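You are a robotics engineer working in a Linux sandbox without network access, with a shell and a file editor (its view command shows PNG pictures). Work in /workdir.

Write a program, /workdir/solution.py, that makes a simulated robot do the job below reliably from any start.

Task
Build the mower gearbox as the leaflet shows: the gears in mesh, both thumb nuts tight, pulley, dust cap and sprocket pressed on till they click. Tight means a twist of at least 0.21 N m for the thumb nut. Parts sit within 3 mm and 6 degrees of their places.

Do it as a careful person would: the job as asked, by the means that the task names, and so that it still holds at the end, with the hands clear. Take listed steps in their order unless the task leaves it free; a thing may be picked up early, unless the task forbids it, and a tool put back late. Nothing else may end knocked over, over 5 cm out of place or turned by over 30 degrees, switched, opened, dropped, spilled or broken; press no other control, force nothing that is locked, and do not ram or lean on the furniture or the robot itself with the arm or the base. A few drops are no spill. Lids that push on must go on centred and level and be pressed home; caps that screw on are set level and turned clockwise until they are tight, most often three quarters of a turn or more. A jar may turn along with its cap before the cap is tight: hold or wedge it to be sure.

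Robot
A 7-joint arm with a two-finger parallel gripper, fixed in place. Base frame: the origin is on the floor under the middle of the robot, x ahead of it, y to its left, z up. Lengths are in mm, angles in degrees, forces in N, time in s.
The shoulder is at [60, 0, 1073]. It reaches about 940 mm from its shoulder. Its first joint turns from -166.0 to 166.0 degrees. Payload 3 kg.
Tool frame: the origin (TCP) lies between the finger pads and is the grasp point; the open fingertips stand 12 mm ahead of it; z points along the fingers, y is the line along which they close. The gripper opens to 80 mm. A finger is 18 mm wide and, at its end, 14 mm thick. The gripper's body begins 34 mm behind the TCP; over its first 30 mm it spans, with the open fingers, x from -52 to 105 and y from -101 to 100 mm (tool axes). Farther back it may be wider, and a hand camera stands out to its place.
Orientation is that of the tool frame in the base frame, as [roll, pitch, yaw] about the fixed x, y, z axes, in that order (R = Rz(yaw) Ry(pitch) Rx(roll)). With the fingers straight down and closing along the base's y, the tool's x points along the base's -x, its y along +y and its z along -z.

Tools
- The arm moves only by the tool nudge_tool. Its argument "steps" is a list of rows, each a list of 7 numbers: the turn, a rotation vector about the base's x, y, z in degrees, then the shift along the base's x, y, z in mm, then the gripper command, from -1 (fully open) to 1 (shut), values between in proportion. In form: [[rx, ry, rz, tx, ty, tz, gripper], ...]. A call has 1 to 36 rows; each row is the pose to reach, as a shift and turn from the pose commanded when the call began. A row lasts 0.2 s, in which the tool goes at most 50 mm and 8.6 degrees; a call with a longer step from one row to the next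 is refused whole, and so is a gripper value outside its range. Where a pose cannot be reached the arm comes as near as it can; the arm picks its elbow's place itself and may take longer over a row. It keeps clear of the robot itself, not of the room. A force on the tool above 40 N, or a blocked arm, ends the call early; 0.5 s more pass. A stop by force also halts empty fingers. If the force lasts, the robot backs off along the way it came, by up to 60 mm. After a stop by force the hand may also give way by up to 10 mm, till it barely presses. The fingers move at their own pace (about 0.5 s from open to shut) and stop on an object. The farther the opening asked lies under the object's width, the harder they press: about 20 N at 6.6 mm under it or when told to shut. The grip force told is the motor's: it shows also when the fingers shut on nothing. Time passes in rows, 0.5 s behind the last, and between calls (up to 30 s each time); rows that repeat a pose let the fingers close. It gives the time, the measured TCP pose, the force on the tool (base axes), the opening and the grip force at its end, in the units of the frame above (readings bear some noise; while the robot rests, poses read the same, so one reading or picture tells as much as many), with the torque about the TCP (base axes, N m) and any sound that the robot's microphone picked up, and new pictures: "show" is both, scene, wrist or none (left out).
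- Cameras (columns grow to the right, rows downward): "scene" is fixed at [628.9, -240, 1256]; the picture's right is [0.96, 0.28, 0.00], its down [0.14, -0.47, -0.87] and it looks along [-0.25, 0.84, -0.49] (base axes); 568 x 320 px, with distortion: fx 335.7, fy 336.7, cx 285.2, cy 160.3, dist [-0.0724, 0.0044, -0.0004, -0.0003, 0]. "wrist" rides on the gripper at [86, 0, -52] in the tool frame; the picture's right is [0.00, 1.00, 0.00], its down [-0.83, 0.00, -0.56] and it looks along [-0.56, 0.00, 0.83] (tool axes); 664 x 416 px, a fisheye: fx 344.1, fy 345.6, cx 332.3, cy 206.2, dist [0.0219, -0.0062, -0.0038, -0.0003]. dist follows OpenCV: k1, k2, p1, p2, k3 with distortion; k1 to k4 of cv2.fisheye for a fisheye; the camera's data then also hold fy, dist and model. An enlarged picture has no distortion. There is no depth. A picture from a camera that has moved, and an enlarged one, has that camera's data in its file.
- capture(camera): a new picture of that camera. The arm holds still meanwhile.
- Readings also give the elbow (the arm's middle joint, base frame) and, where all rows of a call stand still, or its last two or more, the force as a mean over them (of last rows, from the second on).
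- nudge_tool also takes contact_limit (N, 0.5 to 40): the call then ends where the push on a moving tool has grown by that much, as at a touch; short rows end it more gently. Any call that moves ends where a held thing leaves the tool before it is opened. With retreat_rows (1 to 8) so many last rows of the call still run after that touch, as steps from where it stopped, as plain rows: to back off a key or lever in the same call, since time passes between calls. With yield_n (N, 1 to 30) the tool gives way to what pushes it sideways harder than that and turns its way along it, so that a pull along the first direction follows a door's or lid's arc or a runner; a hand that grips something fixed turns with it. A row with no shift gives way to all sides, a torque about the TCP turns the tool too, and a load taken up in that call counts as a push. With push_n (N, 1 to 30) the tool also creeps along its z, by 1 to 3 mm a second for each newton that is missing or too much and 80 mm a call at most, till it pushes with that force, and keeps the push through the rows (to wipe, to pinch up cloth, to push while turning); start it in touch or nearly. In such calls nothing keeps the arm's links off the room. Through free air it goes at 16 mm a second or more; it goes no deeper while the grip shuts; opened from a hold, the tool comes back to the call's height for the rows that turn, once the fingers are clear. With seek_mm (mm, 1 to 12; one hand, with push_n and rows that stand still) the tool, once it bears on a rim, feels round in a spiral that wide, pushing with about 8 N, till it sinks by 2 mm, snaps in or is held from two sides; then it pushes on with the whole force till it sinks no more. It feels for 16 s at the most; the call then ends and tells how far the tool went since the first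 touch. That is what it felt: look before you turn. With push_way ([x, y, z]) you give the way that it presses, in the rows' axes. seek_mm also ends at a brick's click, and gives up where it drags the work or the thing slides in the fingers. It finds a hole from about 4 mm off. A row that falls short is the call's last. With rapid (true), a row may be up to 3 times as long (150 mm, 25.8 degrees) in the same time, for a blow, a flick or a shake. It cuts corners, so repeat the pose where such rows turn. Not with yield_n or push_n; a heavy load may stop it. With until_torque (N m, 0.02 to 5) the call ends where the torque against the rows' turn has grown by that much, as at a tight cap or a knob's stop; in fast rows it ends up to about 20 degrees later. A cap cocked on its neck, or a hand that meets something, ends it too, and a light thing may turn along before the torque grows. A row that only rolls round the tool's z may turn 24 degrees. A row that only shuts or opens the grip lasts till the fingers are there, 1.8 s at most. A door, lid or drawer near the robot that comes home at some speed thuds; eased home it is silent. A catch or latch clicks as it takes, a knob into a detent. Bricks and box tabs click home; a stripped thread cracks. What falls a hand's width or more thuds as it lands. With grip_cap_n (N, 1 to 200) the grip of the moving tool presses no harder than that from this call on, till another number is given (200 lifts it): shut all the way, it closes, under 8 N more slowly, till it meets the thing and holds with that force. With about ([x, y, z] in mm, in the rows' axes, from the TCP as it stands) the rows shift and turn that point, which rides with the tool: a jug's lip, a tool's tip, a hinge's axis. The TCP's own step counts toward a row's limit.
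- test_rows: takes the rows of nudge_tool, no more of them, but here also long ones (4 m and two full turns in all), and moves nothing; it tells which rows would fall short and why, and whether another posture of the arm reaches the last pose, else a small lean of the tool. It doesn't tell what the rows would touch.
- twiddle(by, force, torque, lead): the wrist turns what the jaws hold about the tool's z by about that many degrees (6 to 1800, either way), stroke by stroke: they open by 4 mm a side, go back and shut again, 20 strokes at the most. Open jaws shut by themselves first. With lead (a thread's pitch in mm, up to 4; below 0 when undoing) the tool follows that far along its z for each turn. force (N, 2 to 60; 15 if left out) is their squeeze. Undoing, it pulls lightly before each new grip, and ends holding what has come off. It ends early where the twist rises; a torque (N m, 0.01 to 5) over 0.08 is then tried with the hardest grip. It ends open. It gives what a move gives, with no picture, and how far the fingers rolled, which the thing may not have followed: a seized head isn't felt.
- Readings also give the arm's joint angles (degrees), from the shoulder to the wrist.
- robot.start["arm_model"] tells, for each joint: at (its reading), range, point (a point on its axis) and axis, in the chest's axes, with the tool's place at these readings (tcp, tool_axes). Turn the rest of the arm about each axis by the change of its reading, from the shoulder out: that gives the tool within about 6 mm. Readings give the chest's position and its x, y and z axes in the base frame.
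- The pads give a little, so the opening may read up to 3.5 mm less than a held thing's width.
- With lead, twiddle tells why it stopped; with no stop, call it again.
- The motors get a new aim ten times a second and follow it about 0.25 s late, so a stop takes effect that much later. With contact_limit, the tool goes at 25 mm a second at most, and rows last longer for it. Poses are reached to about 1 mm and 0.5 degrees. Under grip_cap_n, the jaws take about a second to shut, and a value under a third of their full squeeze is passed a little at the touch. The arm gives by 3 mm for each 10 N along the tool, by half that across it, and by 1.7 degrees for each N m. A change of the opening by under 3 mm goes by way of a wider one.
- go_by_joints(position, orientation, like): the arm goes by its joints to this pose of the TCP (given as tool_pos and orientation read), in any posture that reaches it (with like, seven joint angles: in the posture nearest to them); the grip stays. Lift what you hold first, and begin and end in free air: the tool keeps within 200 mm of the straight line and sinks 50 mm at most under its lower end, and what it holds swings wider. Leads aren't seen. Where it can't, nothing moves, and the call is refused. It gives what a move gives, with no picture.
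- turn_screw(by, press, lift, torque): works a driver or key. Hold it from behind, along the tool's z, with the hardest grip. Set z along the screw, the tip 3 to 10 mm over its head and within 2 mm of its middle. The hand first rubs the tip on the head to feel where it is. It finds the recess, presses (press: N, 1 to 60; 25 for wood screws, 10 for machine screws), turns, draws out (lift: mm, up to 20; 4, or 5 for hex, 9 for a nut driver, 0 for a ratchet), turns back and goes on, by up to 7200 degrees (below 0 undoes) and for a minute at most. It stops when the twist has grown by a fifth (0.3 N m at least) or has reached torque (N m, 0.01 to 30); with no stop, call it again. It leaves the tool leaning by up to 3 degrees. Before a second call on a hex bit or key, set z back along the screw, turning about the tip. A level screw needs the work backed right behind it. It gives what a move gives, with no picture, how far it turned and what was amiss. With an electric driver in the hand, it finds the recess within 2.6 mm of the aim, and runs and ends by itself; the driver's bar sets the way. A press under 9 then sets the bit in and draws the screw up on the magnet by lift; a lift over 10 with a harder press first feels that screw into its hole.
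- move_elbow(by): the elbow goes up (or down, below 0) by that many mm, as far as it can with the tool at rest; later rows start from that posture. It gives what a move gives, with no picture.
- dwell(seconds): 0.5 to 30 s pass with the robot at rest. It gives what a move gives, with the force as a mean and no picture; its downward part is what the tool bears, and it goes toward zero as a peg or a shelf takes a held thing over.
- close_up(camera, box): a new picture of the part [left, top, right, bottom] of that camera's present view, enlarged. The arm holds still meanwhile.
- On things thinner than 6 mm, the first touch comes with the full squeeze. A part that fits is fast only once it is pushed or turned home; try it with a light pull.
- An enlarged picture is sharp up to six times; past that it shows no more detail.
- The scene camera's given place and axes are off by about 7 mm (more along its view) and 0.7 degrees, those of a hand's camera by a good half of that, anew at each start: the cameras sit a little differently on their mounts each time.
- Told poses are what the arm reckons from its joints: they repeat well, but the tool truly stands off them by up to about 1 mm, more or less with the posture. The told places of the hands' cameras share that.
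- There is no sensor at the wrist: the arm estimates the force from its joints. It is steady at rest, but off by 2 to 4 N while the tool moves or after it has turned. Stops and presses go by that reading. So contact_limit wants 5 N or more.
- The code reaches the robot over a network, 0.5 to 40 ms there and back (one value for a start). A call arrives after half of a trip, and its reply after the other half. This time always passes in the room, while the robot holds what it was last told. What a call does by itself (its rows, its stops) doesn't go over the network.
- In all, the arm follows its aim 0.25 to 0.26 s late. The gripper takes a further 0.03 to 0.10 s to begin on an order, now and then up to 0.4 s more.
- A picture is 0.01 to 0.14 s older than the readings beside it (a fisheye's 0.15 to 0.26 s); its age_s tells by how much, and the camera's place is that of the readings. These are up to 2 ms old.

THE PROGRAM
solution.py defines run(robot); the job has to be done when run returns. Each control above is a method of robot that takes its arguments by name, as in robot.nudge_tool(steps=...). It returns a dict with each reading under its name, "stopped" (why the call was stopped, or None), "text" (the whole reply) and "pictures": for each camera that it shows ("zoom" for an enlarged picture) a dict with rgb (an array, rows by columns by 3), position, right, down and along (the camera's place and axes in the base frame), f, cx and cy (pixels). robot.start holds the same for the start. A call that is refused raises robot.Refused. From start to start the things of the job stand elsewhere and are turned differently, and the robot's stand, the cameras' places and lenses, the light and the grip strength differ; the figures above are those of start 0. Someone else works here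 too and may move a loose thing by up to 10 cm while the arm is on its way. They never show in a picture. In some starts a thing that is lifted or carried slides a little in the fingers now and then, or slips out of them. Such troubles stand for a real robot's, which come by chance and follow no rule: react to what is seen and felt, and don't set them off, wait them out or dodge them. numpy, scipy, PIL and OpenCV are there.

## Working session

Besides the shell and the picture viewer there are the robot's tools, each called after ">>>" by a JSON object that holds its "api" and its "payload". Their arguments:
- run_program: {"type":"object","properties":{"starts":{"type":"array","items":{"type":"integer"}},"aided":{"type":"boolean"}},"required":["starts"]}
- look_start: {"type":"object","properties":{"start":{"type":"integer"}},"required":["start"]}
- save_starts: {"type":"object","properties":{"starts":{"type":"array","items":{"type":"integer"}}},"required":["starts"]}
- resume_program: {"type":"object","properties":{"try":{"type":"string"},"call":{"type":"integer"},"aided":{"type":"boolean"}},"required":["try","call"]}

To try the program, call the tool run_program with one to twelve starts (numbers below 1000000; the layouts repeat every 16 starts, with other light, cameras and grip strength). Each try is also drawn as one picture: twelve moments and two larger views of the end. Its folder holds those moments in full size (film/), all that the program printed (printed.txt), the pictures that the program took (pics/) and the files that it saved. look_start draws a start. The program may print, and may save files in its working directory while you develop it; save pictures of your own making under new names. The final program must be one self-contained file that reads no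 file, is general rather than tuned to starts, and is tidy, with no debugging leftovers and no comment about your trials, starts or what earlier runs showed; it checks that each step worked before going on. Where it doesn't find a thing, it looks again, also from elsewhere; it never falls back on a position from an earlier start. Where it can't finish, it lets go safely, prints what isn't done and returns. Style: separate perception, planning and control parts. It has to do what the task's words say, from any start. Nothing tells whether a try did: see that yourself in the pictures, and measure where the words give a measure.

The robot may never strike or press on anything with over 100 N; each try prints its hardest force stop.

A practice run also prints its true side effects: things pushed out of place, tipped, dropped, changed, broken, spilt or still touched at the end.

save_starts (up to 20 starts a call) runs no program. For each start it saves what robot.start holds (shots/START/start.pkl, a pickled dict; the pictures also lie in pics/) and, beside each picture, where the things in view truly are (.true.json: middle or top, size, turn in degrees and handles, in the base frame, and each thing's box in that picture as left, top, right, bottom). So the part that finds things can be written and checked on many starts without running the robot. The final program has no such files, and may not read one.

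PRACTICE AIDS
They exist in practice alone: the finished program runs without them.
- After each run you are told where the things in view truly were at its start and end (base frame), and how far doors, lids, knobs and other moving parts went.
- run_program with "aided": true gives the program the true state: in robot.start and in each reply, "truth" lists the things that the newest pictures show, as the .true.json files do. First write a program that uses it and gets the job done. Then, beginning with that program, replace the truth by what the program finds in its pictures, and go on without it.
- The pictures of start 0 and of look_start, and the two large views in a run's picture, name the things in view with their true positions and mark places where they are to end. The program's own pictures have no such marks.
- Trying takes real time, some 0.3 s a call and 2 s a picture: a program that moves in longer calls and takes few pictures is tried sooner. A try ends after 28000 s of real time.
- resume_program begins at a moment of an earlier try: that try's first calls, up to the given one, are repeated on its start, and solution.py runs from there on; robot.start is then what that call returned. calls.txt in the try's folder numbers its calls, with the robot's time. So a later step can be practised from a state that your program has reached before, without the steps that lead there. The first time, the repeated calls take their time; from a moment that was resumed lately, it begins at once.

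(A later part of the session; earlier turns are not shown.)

>>> {"api": "run_program", "payload": {"starts": [400,401,402,403,404,405,406,407,408,409,410,411], "aided": false}}

```text
start 400: the program ran to its end; ended at 2045 s after 930 calls; force stops 0; side effects: none; picture: runs/026_start400/film.png
truly, at the start (base frame, mm): flanged bush middle [188.0, 789.0, 763.0], turned 134.0 degrees; flanged bush middle [328.0, 767.0, 763.0], turned -165.0 degrees; flanged bush middle [557.0, 661.0, 749.0], turned -42.0 degrees; flanged bush middle [272.0, 643.0, 763.0], turned 108.0 degrees; flanged bush middle [469.0, 340.0, 763.0], turned 36.0 degrees; flanged bush middle [578.0, 204.0, 763.0], turned 150.0 degrees; pinion shaft middle [179.0, 582.0, 796.0], turned -178.0 degrees; double gear shaft middle [398.0, 797.0, 782.0], turned 138.0 degrees; large gear shaft middle [208.0, 682.0, 796.0], turned -45.0 degrees; pillar middle [505.0, 644.0, 774.0], turned 102.0 degrees; pillar middle [738.0, 419.0, 774.0], turned -22.0 degrees; bridge plate middle [339.0, 467.0, 771.0], turned -45.0 degrees; thumb nut middle [551.0, 576.0, 764.0], turned -1.0 degrees; thumb nut middle [668.0, 493.0, 764.0], turned -77.0 degrees; belt pulley middle [344.0, 361.0, 756.0], turned 79.0 degrees; dust cap middle [221.0, 474.0, 750.0], turned -94.0 degrees
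truly, at the end (base frame, mm): flanged bush middle [415.0, 605.0, 825.0], turned 97.0 degrees; flanged bush middle [447.0, 573.0, 825.0], turned -100.0 degrees; flanged bush middle [479.0, 541.0, 825.0], turned 74.0 degrees; flanged bush middle [478.0, 541.0, 775.0], turned -139.0 degrees; flanged bush middle [415.0, 605.0, 775.0], turned -14.0 degrees; pinion shaft middle [415.0, 605.0, 810.0], turned 162.0 degrees; double gear shaft middle [447.0, 573.0, 810.0], turned -45.0 degrees; large gear shaft middle [479.0, 541.0, 810.0], turned -30.0 degrees; pillar middle [376.0, 644.0, 796.0], turned -9.0 degrees; pillar middle [517.0, 502.0, 796.0], turned 53.0 degrees; bridge plate middle [447.0, 573.0, 821.0], turned -45.0 degrees; thumb nut middle [517.0, 502.0, 836.0], turned 106.0 degrees; thumb nut middle [376.0, 644.0, 836.0], turned 75.0 degrees; belt pulley middle [415.0, 605.0, 846.0], turned 122.0 degrees; dust cap middle [447.0, 573.0, 846.0], turned -40.0 degrees; drive sprocket middle [479.0, 541.0, 846.0], turned -168.0 degrees
The double gear shaft needs another go: the part is no longer where it was.
The bush needs another go: the part slipped out of the fingers.
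The bush needs another go: the part slipped out of the fingers.
The bush needs another go: the part slipped out of the fingers.
The bush needs another go: the part slipped out of the fingers.
The thumb nut needs another go: the part slipped out of the fingers.
The gearbox is built.

start 401: the program ran to its end; ended at 1367 s after 603 calls; force stops 0; side effects: none; picture: runs/026_start401/film.png
truly, at the start (base frame, mm): flanged bush middle [379.0, 158.0, 749.0], turned -78.0 degrees; flanged bush middle [763.0, 271.0, 749.0], turned -123.0 degrees; flanged bush middle [547.0, 311.0, 763.0], turned -138.0 degrees; flanged bush middle [388.0, -140.0, 749.0], turned -106.0 degrees; flanged bush middle [736.0, 72.0, 751.0], turned 152.0 degrees; flanged bush middle [735.0, -161.0, 751.0], turned 41.0 degrees; pinion shaft middle [737.0, 196.0, 782.0], turned -58.0 degrees; double gear shaft middle [627.0, 545.0, 777.0], turned 124.0 degrees; large gear shaft middle [530.0, 385.0, 796.0], turned -90.0 degrees; pillar middle [528.0, -214.0, 774.0], turned -151.0 degrees; pillar middle [739.0, 28.0, 760.0], turned 69.0 degrees; bridge plate middle [470.0, 140.0, 771.0], turned -90.0 degrees; thumb nut middle [447.0, -155.0, 764.0], turned 146.0 degrees; thumb nut middle [764.0, -31.0, 750.0], turned -77.0 degrees; belt pulley middle [530.0, -75.0, 764.0], turned -90.0 degrees; dust cap middle [440.0, -79.0, 764.0], turned 102.0 degrees
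truly, at the end (base frame, mm): flanged bush middle [619.0, 141.0, 825.0], turned -45.0 degrees; flanged bush middle [619.0, 185.0, 775.0], turned -154.0 degrees; flanged bush middle [619.0, 186.0, 825.0], turned -60.0 degrees; flanged bush middle [619.0, 95.0, 775.0], turned 170.0 degrees; flanged bush middle [619.0, 96.0, 825.0], turned -117.0 degrees; pinion shaft middle [619.0, 186.0, 810.0], turned -57.0 degrees; double gear shaft middle [619.0, 141.0, 810.0], turned 163.0 degrees; large gear shaft middle [619.0, 96.0, 810.0], turned -81.0 degrees; pillar middle [619.0, 240.0, 796.0], turned -88.0 degrees; pillar middle [619.0, 40.0, 796.0], turned 108.0 degrees; bridge plate middle [619.0, 140.0, 821.0], turned -90.0 degrees; thumb nut middle [619.0, 40.0, 836.0], turned -65.0 degrees; thumb nut middle [620.0, 240.0, 836.0], turned 66.0 degrees; belt pulley middle [619.0, 186.0, 846.0], turned 0.0 degrees; dust cap middle [619.0, 141.0, 846.0], turned 171.0 degrees; drive sprocket middle [619.0, 96.0, 846.0], turned -17.0 degrees
The gearbox is built.

start 402: the program ran to its end; ended at 1563 s after 686 calls; force stops 0; side effects: none; picture: runs/026_start402/film.png
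truly, at the start (base frame, mm): flanged bush middle [312.0, 745.0, 763.0], turned -65.0 degrees; flanged bush middle [110.0, 573.0, 763.0], turned 45.0 degrees; flanged bush middle [172.0, 534.0, 763.0], turned -178.0 degrees; flanged bush middle [547.0, 528.0, 763.0], turned 125.0 degrees; flanged bush middle [547.0, 185.0, 763.0], turned -42.0 degrees; flanged bush middle [540.0, 413.0, 763.0], turned -77.0 degrees; pinion shaft middle [395.0, 731.0, 782.0], turned 165.0 degrees; double gear shaft middle [219.0, 742.0, 796.0], turned -45.0 degrees; large gear shaft middle [118.0, 740.0, 780.0], turned 29.0 degrees; pillar middle [461.0, 156.0, 750.0], turned 135.0 degrees; pillar middle [610.0, 465.0, 774.0], turned 7.0 degrees; bridge plate middle [304.0, 431.0, 771.0], turned -45.0 degrees; thumb nut middle [604.0, 233.0, 764.0], turned 174.0 degrees; thumb nut middle [289.0, 301.0, 750.0], turned 147.0 degrees; belt pulley middle [489.0, 590.0, 764.0], turned 83.0 degrees; dust cap middle [513.0, 206.0, 764.0], turned -147.0 degrees
truly, at the end (base frame, mm): flanged bush middle [443.0, 505.0, 825.0], turned -43.0 degrees; flanged bush middle [443.0, 505.0, 775.0], turned 78.0 degrees; flanged bush middle [379.0, 569.0, 775.0], turned 82.0 degrees; flanged bush middle [380.0, 569.0, 825.0], turned 47.0 degrees; flanged bush middle [411.0, 536.0, 825.0], turned 13.0 degrees; pinion shaft middle [380.0, 569.0, 810.0], turned 154.0 degrees; double gear shaft middle [411.0, 536.0, 810.0], turned -25.0 degrees; large gear shaft middle [443.0, 505.0, 810.0], turned 6.0 degrees; pillar middle [481.0, 466.0, 796.0], turned -80.0 degrees; pillar middle [340.0, 608.0, 796.0], turned 7.0 degrees; bridge plate middle [411.0, 537.0, 821.0], turned 135.0 degrees; thumb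 nut middle [340.0, 608.0, 836.0], turned -12.0 degrees; thumb nut middle [481.0, 466.0, 836.0], turned -67.0 degrees; belt pulley middle [380.0, 569.0, 846.0], turned -27.0 degrees; dust cap middle [411.0, 536.0, 846.0], turned -63.0 degrees; drive sprocket middle [443.0, 505.0, 846.0], turned 97.0 degrees
The bridge plate needs another go: the part slipped out of the fingers.
The thumb nut needs another go: the part slipped out of the fingers.
The gearbox is built.

start 403: the program ran to its end; ended at 1756 s after 831 calls; force stops 0; side effects: none; picture: runs/026_start403/film.png
truly, at the start (base frame, mm): flanged bush middle [153.0, 404.0, 749.0], turned 12.0 degrees; flanged bush middle [309.0, 731.0, 752.0], turned -49.0 degrees; flanged bush middle [77.0, 544.0, 763.0], turned -95.0 degrees; flanged bush middle [199.0, 336.0, 749.0], turned -178.0 degrees; flanged bush middle [149.0, 555.0, 763.0], turned -73.0 degrees; flanged bush middle [508.0, 208.0, 763.0], turned 29.0 degrees; pinion shaft middle [93.0, 823.0, 782.0], turned 44.0 degrees; double gear shaft middle [220.0, 817.0, 782.0], turned 66.0 degrees; large gear shaft middle [102.0, 647.0, 796.0], turned -45.0 degrees; pillar middle [387.0, 681.0, 760.0], turned 123.0 degrees; pillar middle [409.0, 573.0, 774.0], turned 154.0 degrees; bridge plate middle [233.0, 431.0, 771.0], turned -45.0 degrees; thumb nut middle [356.0, 255.0, 764.0], turned -85.0 degrees; thumb nut middle [590.0, 213.0, 750.0], turned 20.0 degrees; belt pulley middle [536.0, 504.0, 759.0], turned 118.0 degrees; dust cap middle [424.0, 149.0, 750.0], turned 7.0 degrees
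truly, at the end (base frame, mm): flanged bush middle [307.0, 569.0, 825.0], turned 42.0 degrees; flanged bush middle [370.0, 505.0, 825.0], turned -7.0 degrees; flanged bush middle [339.0, 537.0, 825.0], turned -148.0 degrees; flanged bush middle [370.0, 505.0, 775.0], turned -48.0 degrees; flanged bush middle [307.0, 569.0, 775.0], turned -6.0 degrees; pinion shaft middle [307.0, 569.0, 810.0], turned 18.0 degrees; double gear shaft middle [339.0, 537.0, 810.0], turned 58.0 degrees; large gear shaft middle [370.0, 505.0, 810.0], turned -37.0 degrees; pillar middle [268.0, 608.0, 796.0], turned 143.0 degrees; pillar middle [410.0, 466.0, 796.0], turned 49.0 degrees; bridge plate middle [339.0, 537.0, 821.0], turned -45.0 degrees; thumb nut middle [268.0, 608.0, 836.0], turned 67.0 degrees; thumb nut middle [410.0, 466.0, 836.0], turned -82.0 degrees; belt pulley middle [307.0, 569.0, 846.0], turned 175.0 degrees; dust cap middle [339.0, 537.0, 846.0], turned 93.0 degrees; drive sprocket middle [370.0, 505.0, 846.0], turned -71.0 degrees
The bush needs another go: the part is no longer where it was.
The thumb nut needs another go: the part slipped out of the fingers.
The gearbox is built.

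start 404: the program ran to its end; ended at 1738 s after 691 calls; force stops 0; side effects: none; picture: runs/026_start404/film.png
truly, at the start (base frame, mm): flanged bush middle [588.0, 482.0, 763.0], turned 89.0 degrees; flanged bush middle [180.0, 534.0, 752.0], turned -30.0 degrees; flanged bush middle [423.0, 290.0, 751.0], turned 69.0 degrees; flanged bush middle [288.0, 646.0, 763.0], turned 40.0 degrees; flanged bush middle [239.0, 588.0, 763.0], turned 172.0 degrees; flanged bush middle [513.0, 711.0, 749.0], turned 62.0 degrees; pinion shaft middle [241.0, 453.0, 782.0], turned 32.0 degrees; double gear shaft middle [138.0, 593.0, 796.0], turned 145.0 degrees; large gear shaft middle [153.0, 803.0, 782.0], turned 75.0 degrees; pillar middle [492.0, 624.0, 774.0], turned 29.0 degrees; pillar middle [486.0, 216.0, 760.0], turned 147.0 degrees; bridge plate middle [339.0, 467.0, 771.0], turned -45.0 degrees; thumb nut middle [737.0, 422.0, 764.0], turned 22.0 degrees; thumb nut middle [670.0, 456.0, 764.0], turned -134.0 degrees; belt pulley middle [595.0, 560.0, 764.0], turned 141.0 degrees; dust cap middle [453.0, 246.0, 750.0], turned -100.0 degrees
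truly, at the end (base frame, mm): flanged bush middle [415.0, 604.0, 775.0], turned 50.0 degrees; flanged bush middle [478.0, 541.0, 825.0], turned 32.0 degrees; flanged bush middle [415.0, 604.0, 825.0], turned 49.0 degrees; flanged bush middle [478.0, 541.0, 775.0], turned 156.0 degrees; flanged bush middle [447.0, 572.0, 825.0], turned -74.0 degrees; pinion shaft middle [415.0, 604.0, 810.0], turned 21.0 degrees; double gear shaft middle [447.0, 572.0, 810.0], turned -169.0 degrees; large gear shaft middle [478.0, 541.0, 810.0], turned 92.0 degrees; pillar middle [516.0, 502.0, 796.0], turned -97.0 degrees; pillar middle [376.0, 644.0, 796.0], turned -114.0 degrees; bridge plate middle [447.0, 572.0, 821.0], turned -45.0 degrees; thumb nut middle [516.0, 501.0, 836.0], turned 159.0 degrees; thumb nut middle [376.0, 644.0, 836.0], turned 24.0 degrees; belt pulley middle [415.0, 604.0, 846.0], turned 56.0 degrees; dust cap middle [447.0, 572.0, 846.0], turned -36.0 degrees; drive sprocket middle [478.0, 541.0, 846.0], turned -20.0 degrees
The gearbox is built.

start 405: the program ran to its end; ended at 1806 s after 695 calls; force stops 0; side effects: none; picture: runs/026_start405/film.png
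truly, at the start (base frame, mm): flanged bush middle [230.0, 603.0, 763.0], turned -39.0 degrees; flanged bush middle [282.0, 329.0, 749.0], turned -75.0 degrees; flanged bush middle [432.0, 685.0, 749.0], turned -35.0 degrees; flanged bush middle [592.0, 581.0, 749.0], turned 110.0 degrees; flanged bush middle [474.0, 590.0, 763.0], turned -120.0 degrees; flanged bush middle [616.0, 455.0, 763.0], turned 164.0 degrees; pinion shaft middle [371.0, 751.0, 782.0], turned 71.0 degrees; double gear shaft middle [163.0, 812.0, 782.0], turned 78.0 degrees; large gear shaft middle [173.0, 647.0, 796.0], turned -45.0 degrees; pillar middle [624.0, 399.0, 774.0], turned -62.0 degrees; pillar middle [528.0, 396.0, 774.0], turned 16.0 degrees; bridge plate middle [304.0, 431.0, 771.0], turned -45.0 degrees; thumb nut middle [619.0, 263.0, 764.0], turned -26.0 degrees; thumb nut middle [387.0, 279.0, 764.0], turned 140.0 degrees; belt pulley middle [710.0, 434.0, 750.0], turned 156.0 degrees; dust cap middle [668.0, 315.0, 764.0], turned -23.0 degrees
truly, at the end (base frame, mm): flanged bush middle [380.0, 569.0, 825.0], turned -9.0 degrees; flanged bush middle [443.0, 505.0, 775.0], turned -10.0 degrees; flanged bush middle [412.0, 537.0, 825.0], turned 175.0 degrees; flanged bush middle [443.0, 504.0, 825.0], turned -16.0 degrees; flanged bush middle [380.0, 569.0, 775.0], turned 180.0 degrees; pinion shaft middle [380.0, 569.0, 810.0], turned 61.0 degrees; double gear shaft middle [412.0, 537.0, 810.0], turned 67.0 degrees; large gear shaft middle [443.0, 504.0, 810.0], turned -27.0 degrees; pillar middle [341.0, 608.0, 796.0], turned -3.0 degrees; pillar middle [481.0, 466.0, 796.0], turned 51.0 degrees; bridge plate middle [411.0, 537.0, 821.0], turned -46.0 degrees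; thumb nut middle [481.0, 466.0, 836.0], turned 115.0 degrees; thumb nut middle [341.0, 608.0, 836.0], turned -62.0 degrees; belt pulley middle [380.0, 569.0, 846.0], turned -150.0 degrees; dust cap middle [412.0, 537.0, 846.0], turned 52.0 degrees; drive sprocket middle [443.0, 504.0, 846.0], turned -79.0 degrees
The double gear shaft needs another go: the part is no longer where it was.
The gearbox is built.

start 406: the program ran to its end; ended at 1555 s after 658 calls; force stops 0; side effects: none; picture: runs/026_start406/film.png
truly, at the start (base frame, mm): flanged bush middle [341.0, 563.0, 763.0], turned -81.0 degrees; flanged bush middle [150.0, 553.0, 763.0], turned 70.0 degrees; flanged bush middle [207.0, 497.0, 763.0], turned -9.0 degrees; flanged bush middle [709.0, 349.0, 763.0], turned -18.0 degrees; flanged bush middle [542.0, 573.0, 749.0], turned -153.0 degrees; flanged bush middle [320.0, 277.0, 749.0], turned 112.0 degrees; pinion shaft middle [255.0, 458.0, 796.0], turned 86.0 degrees; double gear shaft middle [184.0, 697.0, 782.0], turned -17.0 degrees; large gear shaft middle [398.0, 722.0, 782.0], turned 23.0 degrees; pillar middle [480.0, 218.0, 774.0], turned 36.0 degrees; pillar middle [762.0, 281.0, 774.0], turned -16.0 degrees; bridge plate middle [375.0, 361.0, 771.0], turned -45.0 degrees; thumb nut middle [556.0, 519.0, 764.0], turned -86.0 degrees; thumb nut middle [628.0, 465.0, 764.0], turned 156.0 degrees; belt pulley middle [651.0, 129.0, 764.0], turned -88.0 degrees; dust cap middle [385.0, 228.0, 750.0], turned 164.0 degrees
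truly, at the end (base frame, mm): flanged bush middle [512.0, 435.0, 775.0], turned 106.0 degrees; flanged bush middle [448.0, 499.0, 825.0], turned 1.0 degrees; flanged bush middle [480.0, 467.0, 825.0], turned 82.0 degrees; flanged bush middle [512.0, 435.0, 825.0], turned 104.0 degrees; pinion shaft middle [448.0, 499.0, 810.0], turned 66.0 degrees; double gear shaft middle [480.0, 467.0, 810.0], turned -10.0 degrees; large gear shaft middle [512.0, 435.0, 810.0], turned -48.0 degrees; pillar middle [550.0, 396.0, 796.0], turned -10.0 degrees; pillar middle [409.0, 537.0, 796.0], turned 54.0 degrees; bridge plate middle [480.0, 467.0, 821.0], turned -45.0 degrees; thumb nut middle [550.0, 396.0, 836.0], turned -139.0 degrees; thumb nut middle [409.0, 537.0, 836.0], turned 150.0 degrees; belt pulley middle [448.0, 499.0, 846.0], turned -3.0 degrees; dust cap middle [480.0, 467.0, 846.0], turned -132.0 degrees; drive sprocket middle [512.0, 435.0, 846.0], turned -163.0 degrees; gearbox base middle [480.0, 467.0, 794.0], turned -45.0 degrees
The gearbox is built.

start 407: the program ran to its end; ended at 768 s after 427 calls; force stops 0; side effects: none; picture: runs/026_start407/film.png
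truly, at the start (base frame, mm): flanged bush middle [53.0, 644.0, 763.0], turned -87.0 degrees; flanged bush middle [226.0, 393.0, 749.0], turned -63.0 degrees; flanged bush middle [122.0, 843.0, 752.0], turned -136.0 degrees; flanged bush middle [543.0, 580.0, 751.0], turned 135.0 degrees; flanged bush middle [424.0, 649.0, 763.0], turned 27.0 degrees; flanged bush middle [381.0, 227.0, 749.0], turned -107.0 degrees; pinion shaft middle [106.0, 533.0, 782.0], turned -7.0 degrees; double gear shaft middle [184.0, 778.0, 796.0], turned -45.0 degrees; large gear shaft middle [295.0, 822.0, 782.0], turned 48.0 degrees; pillar middle [583.0, 443.0, 774.0], turned -69.0 degrees; pillar middle [500.0, 210.0, 774.0], turned -149.0 degrees; bridge plate middle [269.0, 467.0, 771.0], turned -45.0 degrees; thumb nut middle [436.0, 721.0, 750.0], turned 32.0 degrees; thumb nut middle [436.0, 182.0, 754.0], turned 128.0 degrees; belt pulley middle [660.0, 390.0, 764.0], turned 123.0 degrees; dust cap middle [537.0, 268.0, 764.0], turned 59.0 degrees
truly, at the end (base frame, mm): flanged bush middle [407.0, 541.0, 775.0], turned -8.0 degrees; flanged bush middle [121.0, 842.0, 752.0], turned -136.0 degrees; flanged bush middle [543.0, 580.0, 751.0], turned 135.0 degrees; flanged bush middle [343.0, 605.0, 775.0], turned -43.0 degrees; flanged bush middle [381.0, 227.0, 749.0], turned -107.0 degrees; pinion shaft middle [343.0, 605.0, 810.0], turned -32.0 degrees; double gear shaft middle [375.0, 573.0, 810.0], turned -37.0 degrees; large gear shaft middle [407.0, 541.0, 810.0], turned 41.0 degrees; pillar middle [304.0, 644.0, 796.0], turned -18.0 degrees; pillar middle [446.0, 502.0, 796.0], turned -75.0 degrees; bridge plate middle [293.0, 494.0, 768.0], turned -46.0 degrees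; thumb nut middle [436.0, 721.0, 750.0], turned 32.0 degrees; thumb nut middle [436.0, 182.0, 754.0], turned 128.0 degrees; belt pulley middle [660.0, 391.0, 764.0], turned 123.0 degrees; dust cap middle [537.0, 268.0, 764.0], turned 59.0 degrees; drive sprocket middle [374.0, 306.0, 764.0], turned 55.0 degrees
The bridge plate needs another go: the part slipped out of the fingers.
The bridge plate needs another go: there is no way to take the part.
The bridge plate needs another go: there is no way to take the part.
The bridge plate needs another go: there is no way to take the part.
The bridge plate needs another go: there is no way to take the part.
The bridge plate needs another go: there is no way to take the part.
The bridge plate needs another go: there is no way to take the part.
The bridge plate needs another go: there is no way to take the part.
The bridge plate needs another go: there is no way to take the part.
The bridge plate needs another go: there is no way to take the part.
The bridge plate needs another go: there is no way to take the part.
The bridge plate needs another go: there is no way to take the part.
The bridge plate needs another go: there is no way to take the part.
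The bridge plate needs another go: there is no way to take the part.
The bridge plate needs another go: there is no way to take the part.
The bridge plate needs another go: there is no way to take the part.
The bridge plate needs another go: there is no way to take the part.
The bridge plate needs another go: there is no way to take the part.
The bridge plate needs another go: there is no way to take the part.
The bridge plate needs another go: there is no way to take the part.
Stopped: the bridge plate at +0 mm along the base, 62 mm over the board could not be fitted: there is no way to take the part. Not done: bridge plate at +0 mm along the base, 62 mm over the board; bush at -45 mm along the base, 62 mm over the board; bush at -0 mm along the base, 62 mm over the board; bush at +45 mm along the base, 62 mm over the board; thumb nut at -100 mm along the base, 72 mm over the board; thumb nut at +100 mm along the base, 72 mm over the board; pulley at -45 mm along the base, 82 mm over the board; dust cap at -0 mm along the base, 82 mm over the board; sprocket at +45 mm along the base, 82 mm over the board.

start 408: the program ran to its end; ended at 1962 s after 876 calls; force stops 0; side effects: none; picture: runs/026_start408/film.png
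truly, at the start (base frame, mm): flanged bush middle [310.0, 354.0, 763.0], turned -112.0 degrees; flanged bush middle [250.0, 375.0, 749.0], turned 32.0 degrees; flanged bush middle [314.0, 295.0, 749.0], turned 120.0 degrees; flanged bush middle [489.0, 109.0, 749.0], turned -3.0 degrees; flanged bush middle [751.0, 404.0, 749.0], turned 93.0 degrees; flanged bush middle [675.0, 344.0, 763.0], turned -8.0 degrees; pinion shaft middle [381.0, 726.0, 782.0], turned 48.0 degrees; double gear shaft middle [255.0, 707.0, 796.0], turned -45.0 degrees; large gear shaft middle [130.0, 749.0, 773.0], turned -130.0 degrees; pillar middle [651.0, 485.0, 760.0], turned -54.0 degrees; pillar middle [559.0, 117.0, 774.0], turned -132.0 degrees; bridge plate middle [339.0, 396.0, 771.0], turned -45.0 degrees; thumb nut middle [508.0, 324.0, 764.0], turned 172.0 degrees; thumb nut middle [646.0, 421.0, 764.0], turned 151.0 degrees; belt pulley middle [655.0, 223.0, 764.0], turned -133.0 degrees; dust cap middle [401.0, 243.0, 750.0], turned 84.0 degrees
truly, at the end (base frame, mm): flanged bush middle [477.0, 471.0, 775.0], turned 99.0 degrees; flanged bush middle [445.0, 503.0, 825.0], turned -64.0 degrees; flanged bush middle [413.0, 536.0, 825.0], turned 68.0 degrees; flanged bush middle [477.0, 471.0, 825.0], turned -135.0 degrees; flanged bush middle [413.0, 535.0, 775.0], turned -46.0 degrees; pinion shaft middle [413.0, 535.0, 810.0], turned 34.0 degrees; double gear shaft middle [445.0, 504.0, 810.0], turned -25.0 degrees; large gear shaft middle [476.0, 471.0, 810.0], turned -115.0 degrees; pillar middle [516.0, 432.0, 796.0], turned -110.0 degrees; pillar middle [375.0, 573.0, 796.0], turned -53.0 degrees; bridge plate middle [445.0, 503.0, 821.0], turned -45.0 degrees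; thumb nut middle [516.0, 432.0, 836.0], turned 20.0 degrees; thumb nut middle [374.0, 573.0, 836.0], turned -78.0 degrees; belt pulley middle [413.0, 535.0, 846.0], turned -58.0 degrees; dust cap middle [445.0, 504.0, 846.0], turned 148.0 degrees; drive sprocket middle [476.0, 471.0, 846.0], turned -72.0 degrees
The gearbox is built.

start 409: the program ran to its end; ended at 1427 s after 611 calls; force stops 0; side effects: none; picture: runs/026_start409/film.png
truly, at the start (base frame, mm): flanged bush middle [51.0, 754.0, 763.0], turned -105.0 degrees; flanged bush middle [121.0, 433.0, 749.0], turned -111.0 degrees; flanged bush middle [552.0, 457.0, 763.0], turned -26.0 degrees; flanged bush middle [448.0, 412.0, 763.0], turned 37.0 degrees; flanged bush middle [604.0, 436.0, 751.0], turned 142.0 degrees; flanged bush middle [369.0, 184.0, 749.0], turned -74.0 degrees; pinion shaft middle [282.0, 756.0, 782.0], turned -97.0 degrees; double gear shaft middle [78.0, 833.0, 779.0], turned -116.0 degrees; large gear shaft middle [76.0, 525.0, 796.0], turned -144.0 degrees; pillar middle [293.0, 247.0, 760.0], turned -85.0 degrees; pillar middle [466.0, 532.0, 774.0], turned 148.0 degrees; bridge plate middle [233.0, 431.0, 771.0], turned -45.0 degrees; thumb nut middle [356.0, 668.0, 764.0], turned -34.0 degrees; thumb nut middle [426.0, 571.0, 764.0], turned 87.0 degrees; belt pulley middle [645.0, 376.0, 764.0], turned 3.0 degrees; dust cap middle [556.0, 286.0, 764.0], turned 125.0 degrees
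truly, at the end (base frame, mm): flanged bush middle [307.0, 569.0, 825.0], turned -82.0 degrees; flanged bush middle [307.0, 569.0, 775.0], turned -75.0 degrees; flanged bush middle [371.0, 505.0, 775.0], turned 162.0 degrees; flanged bush middle [339.0, 537.0, 825.0], turned -178.0 degrees; flanged bush middle [371.0, 505.0, 825.0], turned -24.0 degrees; pinion shaft middle [307.0, 569.0, 810.0], turned -102.0 degrees; double gear shaft middle [339.0, 537.0, 810.0], turned 149.0 degrees; large gear shaft middle [371.0, 505.0, 810.0], turned -141.0 degrees; pillar middle [410.0, 466.0, 796.0], turned -31.0 degrees; pillar middle [269.0, 607.0, 796.0], turned 68.0 degrees; bridge plate middle [339.0, 537.0, 821.0], turned -45.0 degrees; thumb nut middle [269.0, 607.0, 836.0], turned -55.0 degrees; thumb nut middle [410.0, 466.0, 836.0], turned 76.0 degrees; belt pulley middle [307.0, 569.0, 846.0], turned 68.0 degrees; dust cap middle [339.0, 537.0, 846.0], turned -159.0 degrees; drive sprocket middle [371.0, 505.0, 846.0], turned -97.0 degrees
The double gear shaft needs another go: the part is no longer where it was.
The gearbox is built.

start 410: the program ran to its end; ended at 1763 s after 695 calls; force stops 0; side effects: none; picture: runs/026_start410/film.png
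truly, at the start (base frame, mm): flanged bush middle [344.0, 277.0, 749.0], turned 22.0 degrees; flanged bush middle [326.0, 501.0, 763.0], turned -45.0 degrees; flanged bush middle [505.0, 632.0, 749.0], turned -164.0 degrees; flanged bush middle [140.0, 570.0, 763.0], turned 61.0 degrees; flanged bush middle [690.0, 223.0, 752.0], turned -147.0 degrees; flanged bush middle [581.0, 580.0, 749.0], turned 166.0 degrees; pinion shaft middle [411.0, 711.0, 782.0], turned -139.0 degrees; double gear shaft middle [152.0, 716.0, 796.0], turned 165.0 degrees; large gear shaft middle [371.0, 778.0, 772.0], turned -59.0 degrees; pillar middle [455.0, 692.0, 760.0], turned -25.0 degrees; pillar middle [730.0, 365.0, 774.0], turned -46.0 degrees; bridge plate middle [339.0, 396.0, 771.0], turned -45.0 degrees; thumb nut middle [626.0, 206.0, 764.0], turned 93.0 degrees; thumb nut middle [601.0, 154.0, 764.0], turned -171.0 degrees; belt pulley middle [615.0, 514.0, 755.0], turned -146.0 degrees; dust cap middle [535.0, 366.0, 764.0], turned -170.0 degrees
truly, at the end (base frame, mm): flanged bush middle [413.0, 535.0, 825.0], turned 62.0 degrees; flanged bush middle [413.0, 535.0, 775.0], turned -115.0 degrees; flanged bush middle [477.0, 471.0, 775.0], turned -99.0 degrees; flanged bush middle [445.0, 503.0, 825.0], turned 131.0 degrees; flanged bush middle [477.0, 471.0, 825.0], turned -163.0 degrees; pinion shaft middle [413.0, 535.0, 810.0], turned -144.0 degrees; double gear shaft middle [445.0, 503.0, 810.0], turned 171.0 degrees; large gear shaft middle [477.0, 471.0, 810.0], turned -33.0 degrees; pillar middle [515.0, 432.0, 796.0], turned -99.0 degrees; pillar middle [374.0, 573.0, 796.0], turned 17.0 degrees; bridge plate middle [445.0, 503.0, 821.0], turned -45.0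 degrees; thumb nut middle [374.0, 573.0, 836.0], turned -111.0 degrees; thumb nut middle [516.0, 432.0, 836.0], turned -26.0 degrees; belt pulley middle [413.0, 535.0, 846.0], turned -126.0 degrees; dust cap middle [445.0, 503.0, 846.0], turned -37.0 degrees; drive sprocket middle [477.0, 471.0, 846.0], turned -71.0 degrees
The gearbox is built.

start 411: the program ran to its end; ended at 1342 s after 632 calls; force stops 0; side effects: none; picture: runs/026_start411/film.png
truly, at the start (base frame, mm): flanged bush middle [416.0, 631.0, 749.0], turned -9.0 degrees; flanged bush middle [650.0, 345.0, 763.0], turned 152.0 degrees; flanged bush middle [322.0, 222.0, 749.0], turned -42.0 degrees; flanged bush middle [735.0, 84.0, 763.0], turned 4.0 degrees; flanged bush middle [267.0, 294.0, 749.0], turned 30.0 degrees; flanged bush middle [664.0, 278.0, 763.0], turned -94.0 degrees; pinion shaft middle [537.0, 533.0, 782.0], turned 52.0 degrees; double gear shaft middle [235.0, 367.0, 796.0], turned -67.0 degrees; large gear shaft middle [279.0, 470.0, 796.0], turned -45.0 degrees; pillar middle [800.0, 250.0, 760.0], turned -150.0 degrees; pillar middle [576.0, 477.0, 760.0], turned 27.0 degrees; bridge plate middle [410.0, 255.0, 771.0], turned -45.0 degrees; thumb nut middle [593.0, 417.0, 764.0], turned 0.0 degrees; thumb nut middle [641.0, 9.0, 764.0], turned 173.0 degrees; belt pulley middle [740.0, 226.0, 764.0], turned -159.0 degrees; dust cap middle [517.0, 76.0, 764.0], turned 179.0 degrees
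truly, at the end (base frame, mm): flanged bush middle [548.0, 327.0, 825.0], turned -81.0 degrees; flanged bush middle [517.0, 359.0, 825.0], turned -20.0 degrees; flanged bush middle [548.0, 327.0, 775.0], turned 22.0 degrees; double gear shaft middle [517.0, 359.0, 810.0], turned -124.0 degrees; large gear shaft middle [548.0, 327.0, 810.0], turned -127.0 degrees; pillar middle [587.0, 289.0, 796.0], turned 174.0 degrees; pillar middle [446.0, 430.0, 796.0], turned 27.0 degrees; bridge plate middle [517.0, 359.0, 821.0], turned -45.0 degrees; thumb nut middle [587.0, 289.0, 836.0], turned -55.0 degrees; thumb nut middle [446.0, 430.0, 836.0], turned -5.0 degrees; belt pulley middle [485.0, 392.0, 846.0], turned 175.0 degrees; dust cap middle [517.0, 359.0, 846.0], turned 153.0 degrees; drive sprocket middle [548.0, 327.0, 846.0], turned -65.0 degrees; gearbox base middle [516.0, 360.0, 794.0], turned -45.0 degrees; gearbox board middle [481.0, 325.0, 755.0], turned -45.0 degrees; gearbox leaflet middle [659.0, 652.0, 873.0], turned -41.0 degrees
The bush needs another go: the part is no longer where it was.
The gearbox is built.
```

```bash
cd /workdir; ls runs/026_start407 runs/026_start407/film; ls runs/026_start407/pics | tail -5; tail -60 runs/026_start407/calls.txt | cut -c1-200
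```

```text
runs/026_start407:
calls.txt
film
film.png
pics
printed.txt
solution.py

runs/026_start407/film:
00_0s.png
01_34s.png
02_63s.png
03_109s.png
04_138s.png
05_173s.png
06_232s.png
07_305s.png
08_382s.png
09_473s.png
10_626s.png
11_768s.png
466_zoom.png
469_zoom.json
469_zoom.png
472_zoom.json
472_zoom.png
368 660.0 s dwell
369 660.0 s close_up
370 663.0 s go_by_joints
371 664.0 s dwell
372 664.1 s close_up
373 670.4 s go_by_joints
374 671.4 s dwell
375 671.4 s close_up
376 674.5 s go_by_joints
377 675.5 s dwell
378 675.5 s close_up
379 681.3 s go_by_joints
380 682.4 s dwell
381 682.4 s close_up
382 685.4 s go_by_joints
383 686.5 s dwell
384 686.5 s close_up
385 692.3 s go_by_joints
386 693.3 s dwell
387 693.4 s close_up
388 696.4 s go_by_joints
389 697.4 s dwell
390 697.4 s close_up
391 703.4 s go_by_joints
392 704.4 s dwell
393 704.4 s close_up
394 707.5 s go_by_joints
395 708.5 s dwell
396 708.5 s close_up
397 714.8 s go_by_joints
398 715.8 s dwell
399 715.8 s close_up
400 718.8 s go_by_joints
401 719.9 s dwell
402 719.9 s close_up
403 726.1 s go_by_joints
404 727.2 s dwell
405 727.2 s close_up
406 730.2 s go_by_joints
407 731.3 s dwell
408 731.3 s close_up
409 737.2 s go_by_joints
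410 738.3 s dwell
411 738.3 s close_up
412 741.4 s go_by_joints
413 742.4 s dwell
414 742.4 s close_up
415 748.3 s go_by_joints
416 749.3 s dwell
417 749.3 s close_up
418 752.4 s go_by_joints
419 753.4 s dwell
420 753.4 s close_up
421 760.1 s go_by_joints
422 761.1 s dwell
423 761.1 s close_up
424 764.1 s go_by_joints
425 765.2 s dwell
426 765.2 s close_up
427 768.2 s nudge_tool
```

View /workdir/runs/026_start407/film.png

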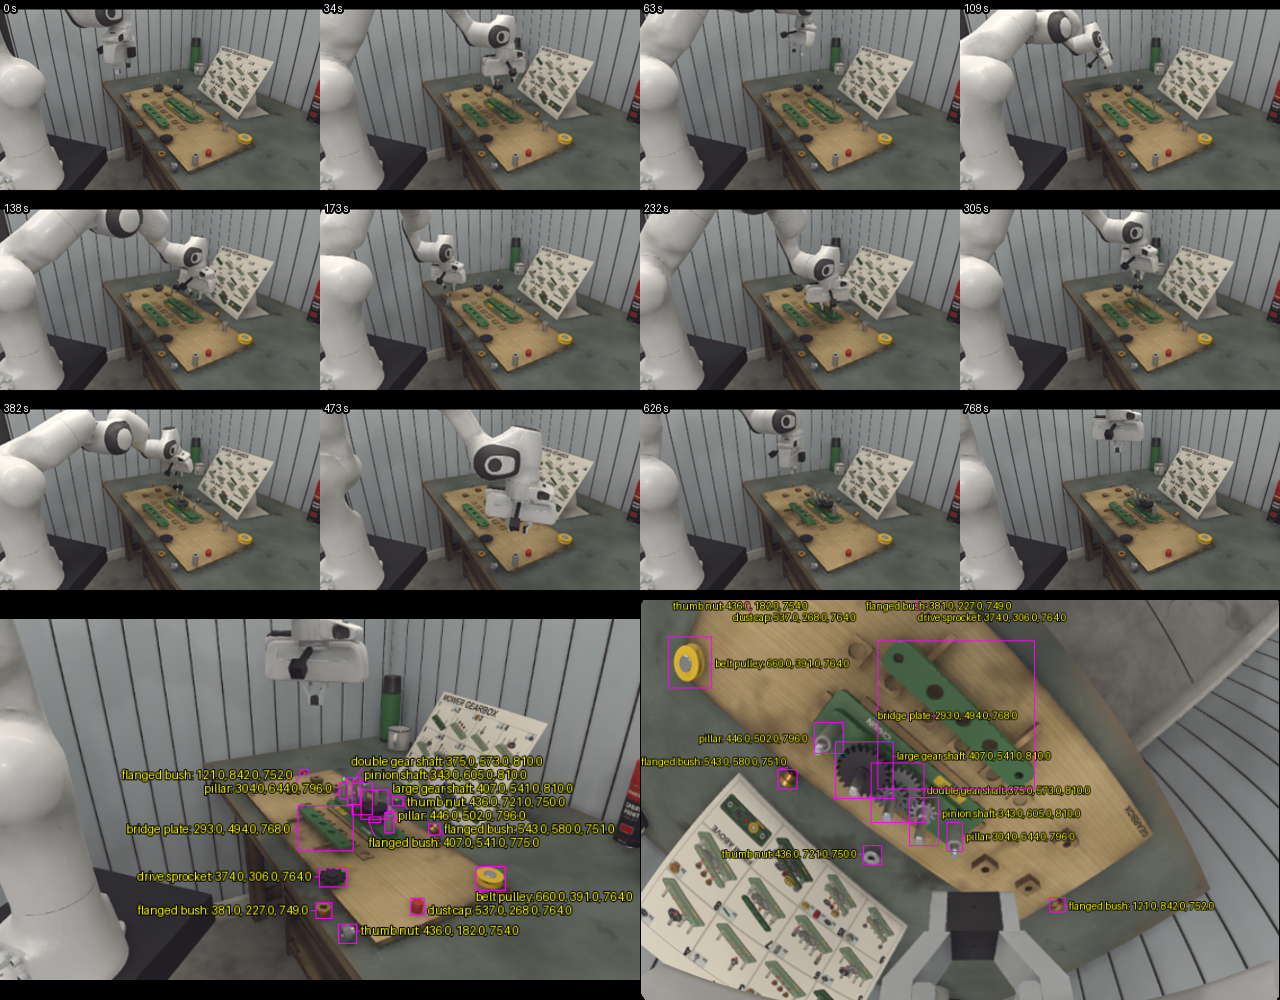

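```bash
cd /workdir; grep -n "" runs/026_start407/calls.txt | sed -n 255,312p | cut -c1-80; ls runs/026_start407/pics | grep png | tail -50 | tr '\n' ' '; cat mont.py; cat src/c3_parts.py src/c5_scene.py
```

```text
255:255 461.2 s close_up
256:256 464.8 s nudge_tool
257:257 467.5 s go_by_joints
258:258 469.0 s nudge_tool
259:259 470.0 s dwell
260:260 470.1 s close_up
261:261 472.9 s go_by_joints
262:262 474.0 s dwell
263:263 474.0 s close_up
264:264 478.5 s go_by_joints
265:265 479.4 s nudge_tool
266:266 480.6 s nudge_tool
267:267 481.6 s dwell
268:268 481.6 s close_up
269:269 484.2 s nudge_tool
270:270 485.2 s nudge_tool
271:271 486.1 s nudge_tool
272:272 491.7 s nudge_tool
273:273 492.7 s dwell
274:274 492.7 s close_up
275:275 494.8 s nudge_tool
276:276 502.6 s nudge_tool
277:277 503.9 s nudge_tool
278:278 505.0 s nudge_tool
279:279 506.1 s dwell
280:280 506.1 s close_up
281:281 508.6 s nudge_tool
282:282 511.9 s go_by_joints
283:283 513.0 s dwell
284:284 513.0 s close_up
285:285 516.0 s go_by_joints
286:286 517.1 s dwell
287:287 517.1 s close_up
288:288 520.6 s go_by_joints
289:289 521.5 s nudge_tool
290:290 522.7 s nudge_tool
291:291 523.7 s dwell
292:292 523.7 s close_up
293:293 525.9 s nudge_tool
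294:294 527.2 s nudge_tool
295:295 528.3 s nudge_tool
296:296 531.4 s nudge_tool
297:297 532.5 s nudge_tool
298:298 536.4 s go_by_joints
299:299 537.4 s dwell
300:300 537.4 s close_up
301:301 540.4 s go_by_joints
302:302 541.4 s dwell
303:303 541.5 s close_up
304:304 545.3 s go_by_joints
305:305 546.3 s dwell
306:306 546.4 s close_up
307:307 548.7 s go_by_joints
308:308 549.7 s dwell
309:309 549.8 s close_up
310:310 552.1 s go_by_joints
311:311 553.1 s dwell
312:312 553.1 s close_up
301_zoom.png 306_zoom.png 312_zoom.png 319_zoom.png 323_zoom.png 326_zoom.png 331_zoom.png 340_zoom.png 343_zoom.png 346_zoom.png 349_zoom.png 352_zoom.png 356_zoom.png 359_zoom.png 362_zoom.png 365_zoom.png 368_zoom.png 371_zoom.png 375_zoom.png 378_zoom.png 381_zoom.png 384_zoom.png 387_zoom.png 390_zoom.png 394_zoom.png 397_zoom.png 400_zoom.png 403_zoom.png 406_zoom.png 409_zoom.png 413_zoom.png 416_zoom.png 419_zoom.png 422_zoom.png 425_zoom.png 428_zoom.png 431_zoom.png 435_zoom.png 438_zoom.png 441_zoom.png 444_zoom.png 447_zoom.png 450_zoom.png 453_zoom.png 457_zoom.png 460_zoom.png 463_zoom.png 466_zoom.png 469_zoom.png 472_zoom.png import sys,cv2,numpy as np
out,cols,size=sys.argv[1],int(sys.argv[2]),int(sys.argv[3])
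ims=[]
for f in sys.argv[4:]:
    im=cv2.imread(f); s=size/im.shape[1]
    im=cv2.resize(im,None,fx=s,fy=s,interpolation=cv2.INTER_AREA)
    cv2.putText(im,f.split('/')[-1][:-4],(4,16),0,0.5,(0,255,255),1); ims.append(im)
h=max(i.shape[0] for i in ims)
ims=[cv2.copyMakeBorder(i,0,h-i.shape[0],0,size-i.shape[1],0) for i in ims]
while len(ims)%cols: ims.append(ims[0]*0)
cv2.imwrite(out,np.vstack([np.hstack(ims[i:i+cols]) for i in range(0,len(ims),cols)]))


@dataclass(eq=False)
class Part:
    """A part as last seen: its pose, the share of its outline that lay on edges, and that outline's length."""

    kind: Kind
    pose: np.ndarray
    support: float = 1.0
    length: float = 0.0

    @property
    def axis(self):
        return self.pose[:3, 2]

    @property
    def middle(self):
        return carry(self.pose, self.kind.middle)

    @property
    def tilt(self):
        return angle_between(self.axis, UP)

    @property
    def solids(self):
        return [solid.moved(self.pose) for solid in self.kind.solids]

    @property
    def evidence(self):
        return (self.support - 0.3) * np.sqrt(self.length)

    @property
    def plausible(self):
        """Whether enough of its outline lay on edges to rule out chance."""
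        long_enough = self.support * self.length > min(2.5 * self.kind.size, 85)
        return long_enough and self.support > 0.2 + 2.8 / np.sqrt(self.length)

    def distance(self, points):
        return self.kind.distance(carry(inverse(self.pose), points))

    def overlaps(self, solids):
        """Whether it reaches into one of these solids, or stands in the same place."""
        skin = carry(self.pose, self.kind.skin)
        return any(solid.distance(self.middle) < 2 or solid.distance(skin).min() < -4 for solid in solids)


def axes_round(step, most=np.pi):
    """Directions about `step` apart, up to the angle `most` from the vertical."""
    rings = [(tilt, max(1, round(2 * np.pi * np.sin(tilt) / step)))
             for tilt in np.linspace(0, most, round(most / step) + 1)]
    return np.vstack([level(np.arange(n) * 2 * np.pi / n) * np.sin(tilt) + UP * np.cos(tilt) for tilt, n in rings])


def fit_part(views, kind, pose, reach=2.0, slack=(20, 20, 20, 0.5, 0.5, 0.5), blockers=()):
    """The part whose outline lies best on the edges, from a pose that is off by about `reach`."""
    unrolled = slack if kind.round else (*slack[:3], 1e-3, *slack[4:])
    pose = fit_outline(views, kind.rough, pose, (reach * 1.5, reach, reach), kind.middle, unrolled, blockers)
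    if kind.gears:
        phases = pose @ pose_of(turn(np.outer(np.arange(10) * kind.period / 10, UP)))
        shifts = shift_grid(min(2.5, slack[0]), 0.8, (-1.5, 0, 1.5))
        phases, merit = search_outline(views, kind.fine, phases, shifts, carry(pose, kind.middle), kind.size, 0.9)
        pose = phases[merit.argmax()]
    pose = fit_outline(views, kind.fine, pose, (1.5, 1.2, 0.9, 0.7), kind.middle, slack, blockers)
    return Part(kind, pose, *edge_support(views, kind.fine, pose, blockers))


def find_part(views, kind, near, spread, floors, blockers=(), axes=None):
    """The likeliest part of this kind within `spread` of a place, with its lowest point at one of the `floors`."""
    grain, floor = min(0.5 + kind.size / 36, 2.5), np.mean(floors)
    if not kind.round:
        axes = np.tile(UP, (60, 1))
    elif axes is None:
        axes = axes_round(min(4 * grain / kind.size, 15 * DEG), np.pi / 2 if kind.ends_alike else np.pi)
    middles = np.c_[np.tile(near[:2], (len(axes), 1)), floor + kind.depth(axes)]
    poses = kind.posed(middles, axes)
    if not kind.round:
        poses = poses @ pose_of(turn(np.outer(np.arange(60) * 3 * DEG, UP)))
    poses, merit = search_outline(views, kind.rough, poses, shift_grid(spread, grain, floors - floor),
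                                  middles.mean(0), kind.size, grain)
    found, least = [], max(0.85 * merit.max(), 0.13)
    while len(found) < 3 and merit.max() > least:
        best = merit.argmax()
        found.append(fit_part(views, kind, poses[best], 1.6 * grain, blockers=blockers))
        merit[angle_between(axes, axes[best]) < 20 * DEG] = -1
    return max(found, key=lambda part: part.evidence, default=None)


def find_held(view, held, tool):
    """The part in the fingers, with its pose in the tool frame: it may have slid and turned between the pads."""
    kind, pose = held.kind, tool @ held.pose
    turns = np.array([turned(pose, angle * DEG * tool[:3, 1], tool[:3, 3]) for angle in range(-36, 37, 4)])
    starts = [pose, *shifted(pose, np.outer((-9, -6, -3, 3, 6), UP))]
    farthest = carry(pose, kind.skin)[:, 2].max() - tool[2, 3] + FINGER_REACH
    for slide in np.arange(12, -farthest - 6, -12)[:, None] * UP:
        poses, merit = search_outline([view], kind.rough, shifted(turns, slide), np.outer(np.arange(-7, 7, 0.7), UP),
                                      carry(pose, kind.middle) + slide, kind.size + 12, 0.4 + kind.size / 50)
        starts.append(poses[merit.argmax()])
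    kept, *others = (fit_part([view], kind, start, 1.6, (0.15, 0.5, 2, 0.03, 0.05, 0.5)) for start in starts)
    slid = max(others, key=lambda part: part.evidence)
    seen = slid if slid.evidence > 1.1 * kept.evidence and slid.support > kept.support + 0.04 else kept
    return replace(seen, pose=inverse(tool) @ seen.pose)


def find_on_mate(views, part, seat, travel, blockers):
    """The part as it stands over a seat: upright and up to `travel` above it, or cocked where it meets its mate."""
    kind = part.kind
    upright = pose_of(turn(swing(part.axis, UP)) @ part.pose[:3, :3], seat[:3, 3])
    poses = shifted(upright, np.arange(0, travel + 1, 1.5)[:, None] * UP)
    halfway = carry(poses[len(poses) // 2], kind.middle)
    poses, merit = search_outline(views, kind.rough, poses, shift_grid(0.8, 0.8), halfway,
                                  kind.size + travel / 2, 0.5 + kind.size / 50)
    home, higher = (fit_part(views, kind, pose, 1.5, (0.5, 0.5, 1.5, 0.03, 0.03, 0.5), blockers)
                    for pose in (upright, poses[merit.argmax()]))
    seen = higher if higher.support > home.support + 0.04 else home
    if kind.round and seen.support < 0.62:
        floors, axes = seat[2, 3] + travel + np.arange(-10.0, 1, 2), axes_round(8 * DEG, 40 * DEG)
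        cocked = find_part(views, kind, seat[:3, 3], 4 + kind.height / 4, floors, blockers, axes)
        if cocked and cocked.support > seen.support + 0.12:
            return cocked
    return seen


def find_mate(view, outline, pose, blockers):
    """How far sideways the thing that a part goes on stands from its expected place; zero where it is not clear."""
    sideways = (3, 3, 0.4, 1e-4, 1e-4, 1e-4)
    seen = fit_outline([view], outline, pose, (4, 3, 2, 1.2, 0.8), np.zeros(3), sideways, blockers)
    support, length = edge_support([view], outline, seen, blockers)
    offset = (seen - pose)[:3, 3] * (1, 1, 0)
    return offset if support > 0.5 and length > 25 and np.linalg.norm(offset) < 5 else np.zeros(3)


@dataclass
class Scene:
    """What is known of the work place: the bench frame, the leaflet, the parts, and tool poses that failed."""

    bench: np.ndarray
    leaflet: np.ndarray = None
    loose: list = field(default_factory=list)
    fitted: list = field(default_factory=list)
    failed_picks: list = field(default_factory=list)

    def place(self, x, y, z):
        """A pose on the bench, with the bench's axes."""
        return self.bench @ pose_of(position=(x, y, z))

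    def missing(self):
        """The kinds of the parts that are not accounted for, with repeats."""
        known = [part.kind for part in self.loose + self.fitted]
        return [kind for kind, count in STOCK.items() for _ in range(count - known.count(kind))]

    def floor_under(self, points):
        """How high the table, the fixtures and the fitted parts stand at these places."""
        above = points * (1, 1, 0) + 2000 * UP
        heights = np.full(points.shape[:-1], self.bench[2, 3] + TABLE_Z)
        for solid in [solid.moved(self.bench) for solid in FIXTURES] + [s for part in self.fitted for s in part.solids]:
            enter, leave = solid.crossing(above, -UP)
            heights = np.where(enter < leave, np.maximum(heights, 2000 - enter), heights)
        return heights

    def floors_at(self, place, reach):
        """The heights at which the lowest point of a loose part may lie within `reach` of a place."""
        levels = self.floor_under(place + shift_grid(reach, 5))
        steps = np.arange(levels.min() - 2, levels.max() + 3, 2.0)
        gaps = levels - steps[:, None]
        return steps[((gaps > -3) & (gaps < 15)).sum(1) > 3]

    def grounded(self, part):
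        """The pose of a part that was seen a little over or under what it lies on, set right."""
        points = carry(part.pose, part.kind.skin)
        gap = (points[:, 2] - self.floor_under(points)).min()
        return shifted(part.pose, -gap * UP) if abs(gap) < 2 else part.pose

    def known_things(self, colour):
        """The solids that account for this colour."""
        base = {"green": BASE_SOLIDS[:2], "grey": BASE_SOLIDS[2:]}.get(colour, [])
        solids = [solid.moved(self.bench) for solid in base + FENCES]
        solids += [solid for part in self.fitted + self.loose if part.kind.colour == colour for solid in part.solids]
        return solids if self.leaflet is None else solids + [LEAFLET.moved(self.leaflet)]

    def blockers(self, without=None):
        """The base, the leaflet and all that is fitted."""
        solids = [solid.moved(self.bench) for solid in BASE_SOLIDS]
        solids += [solid for part in self.fitted if part is not without for solid in part.solids]
        return solids if self.leaflet is None else solids + [LEAFLET.moved(self.leaflet)]

    def screens(self, place, without=None):
        """All that may hide something at this place."""
        near = [part for part in self.loose if part is not without and part.distance(place) < 110]
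        return self.blockers(without) + [solid for part in near for solid in part.solids] + [BOARD.moved(self.bench)]

    def obstacles(self, without=None):
        """All that the hand must keep off."""
        solids = [solid.moved(self.bench) for solid in FIXTURES + FENCES] + [ROBOT_COLUMN] + self.blockers(without)
        return solids + [solid for part in self.loose if part is not without for solid in part.solids]
```

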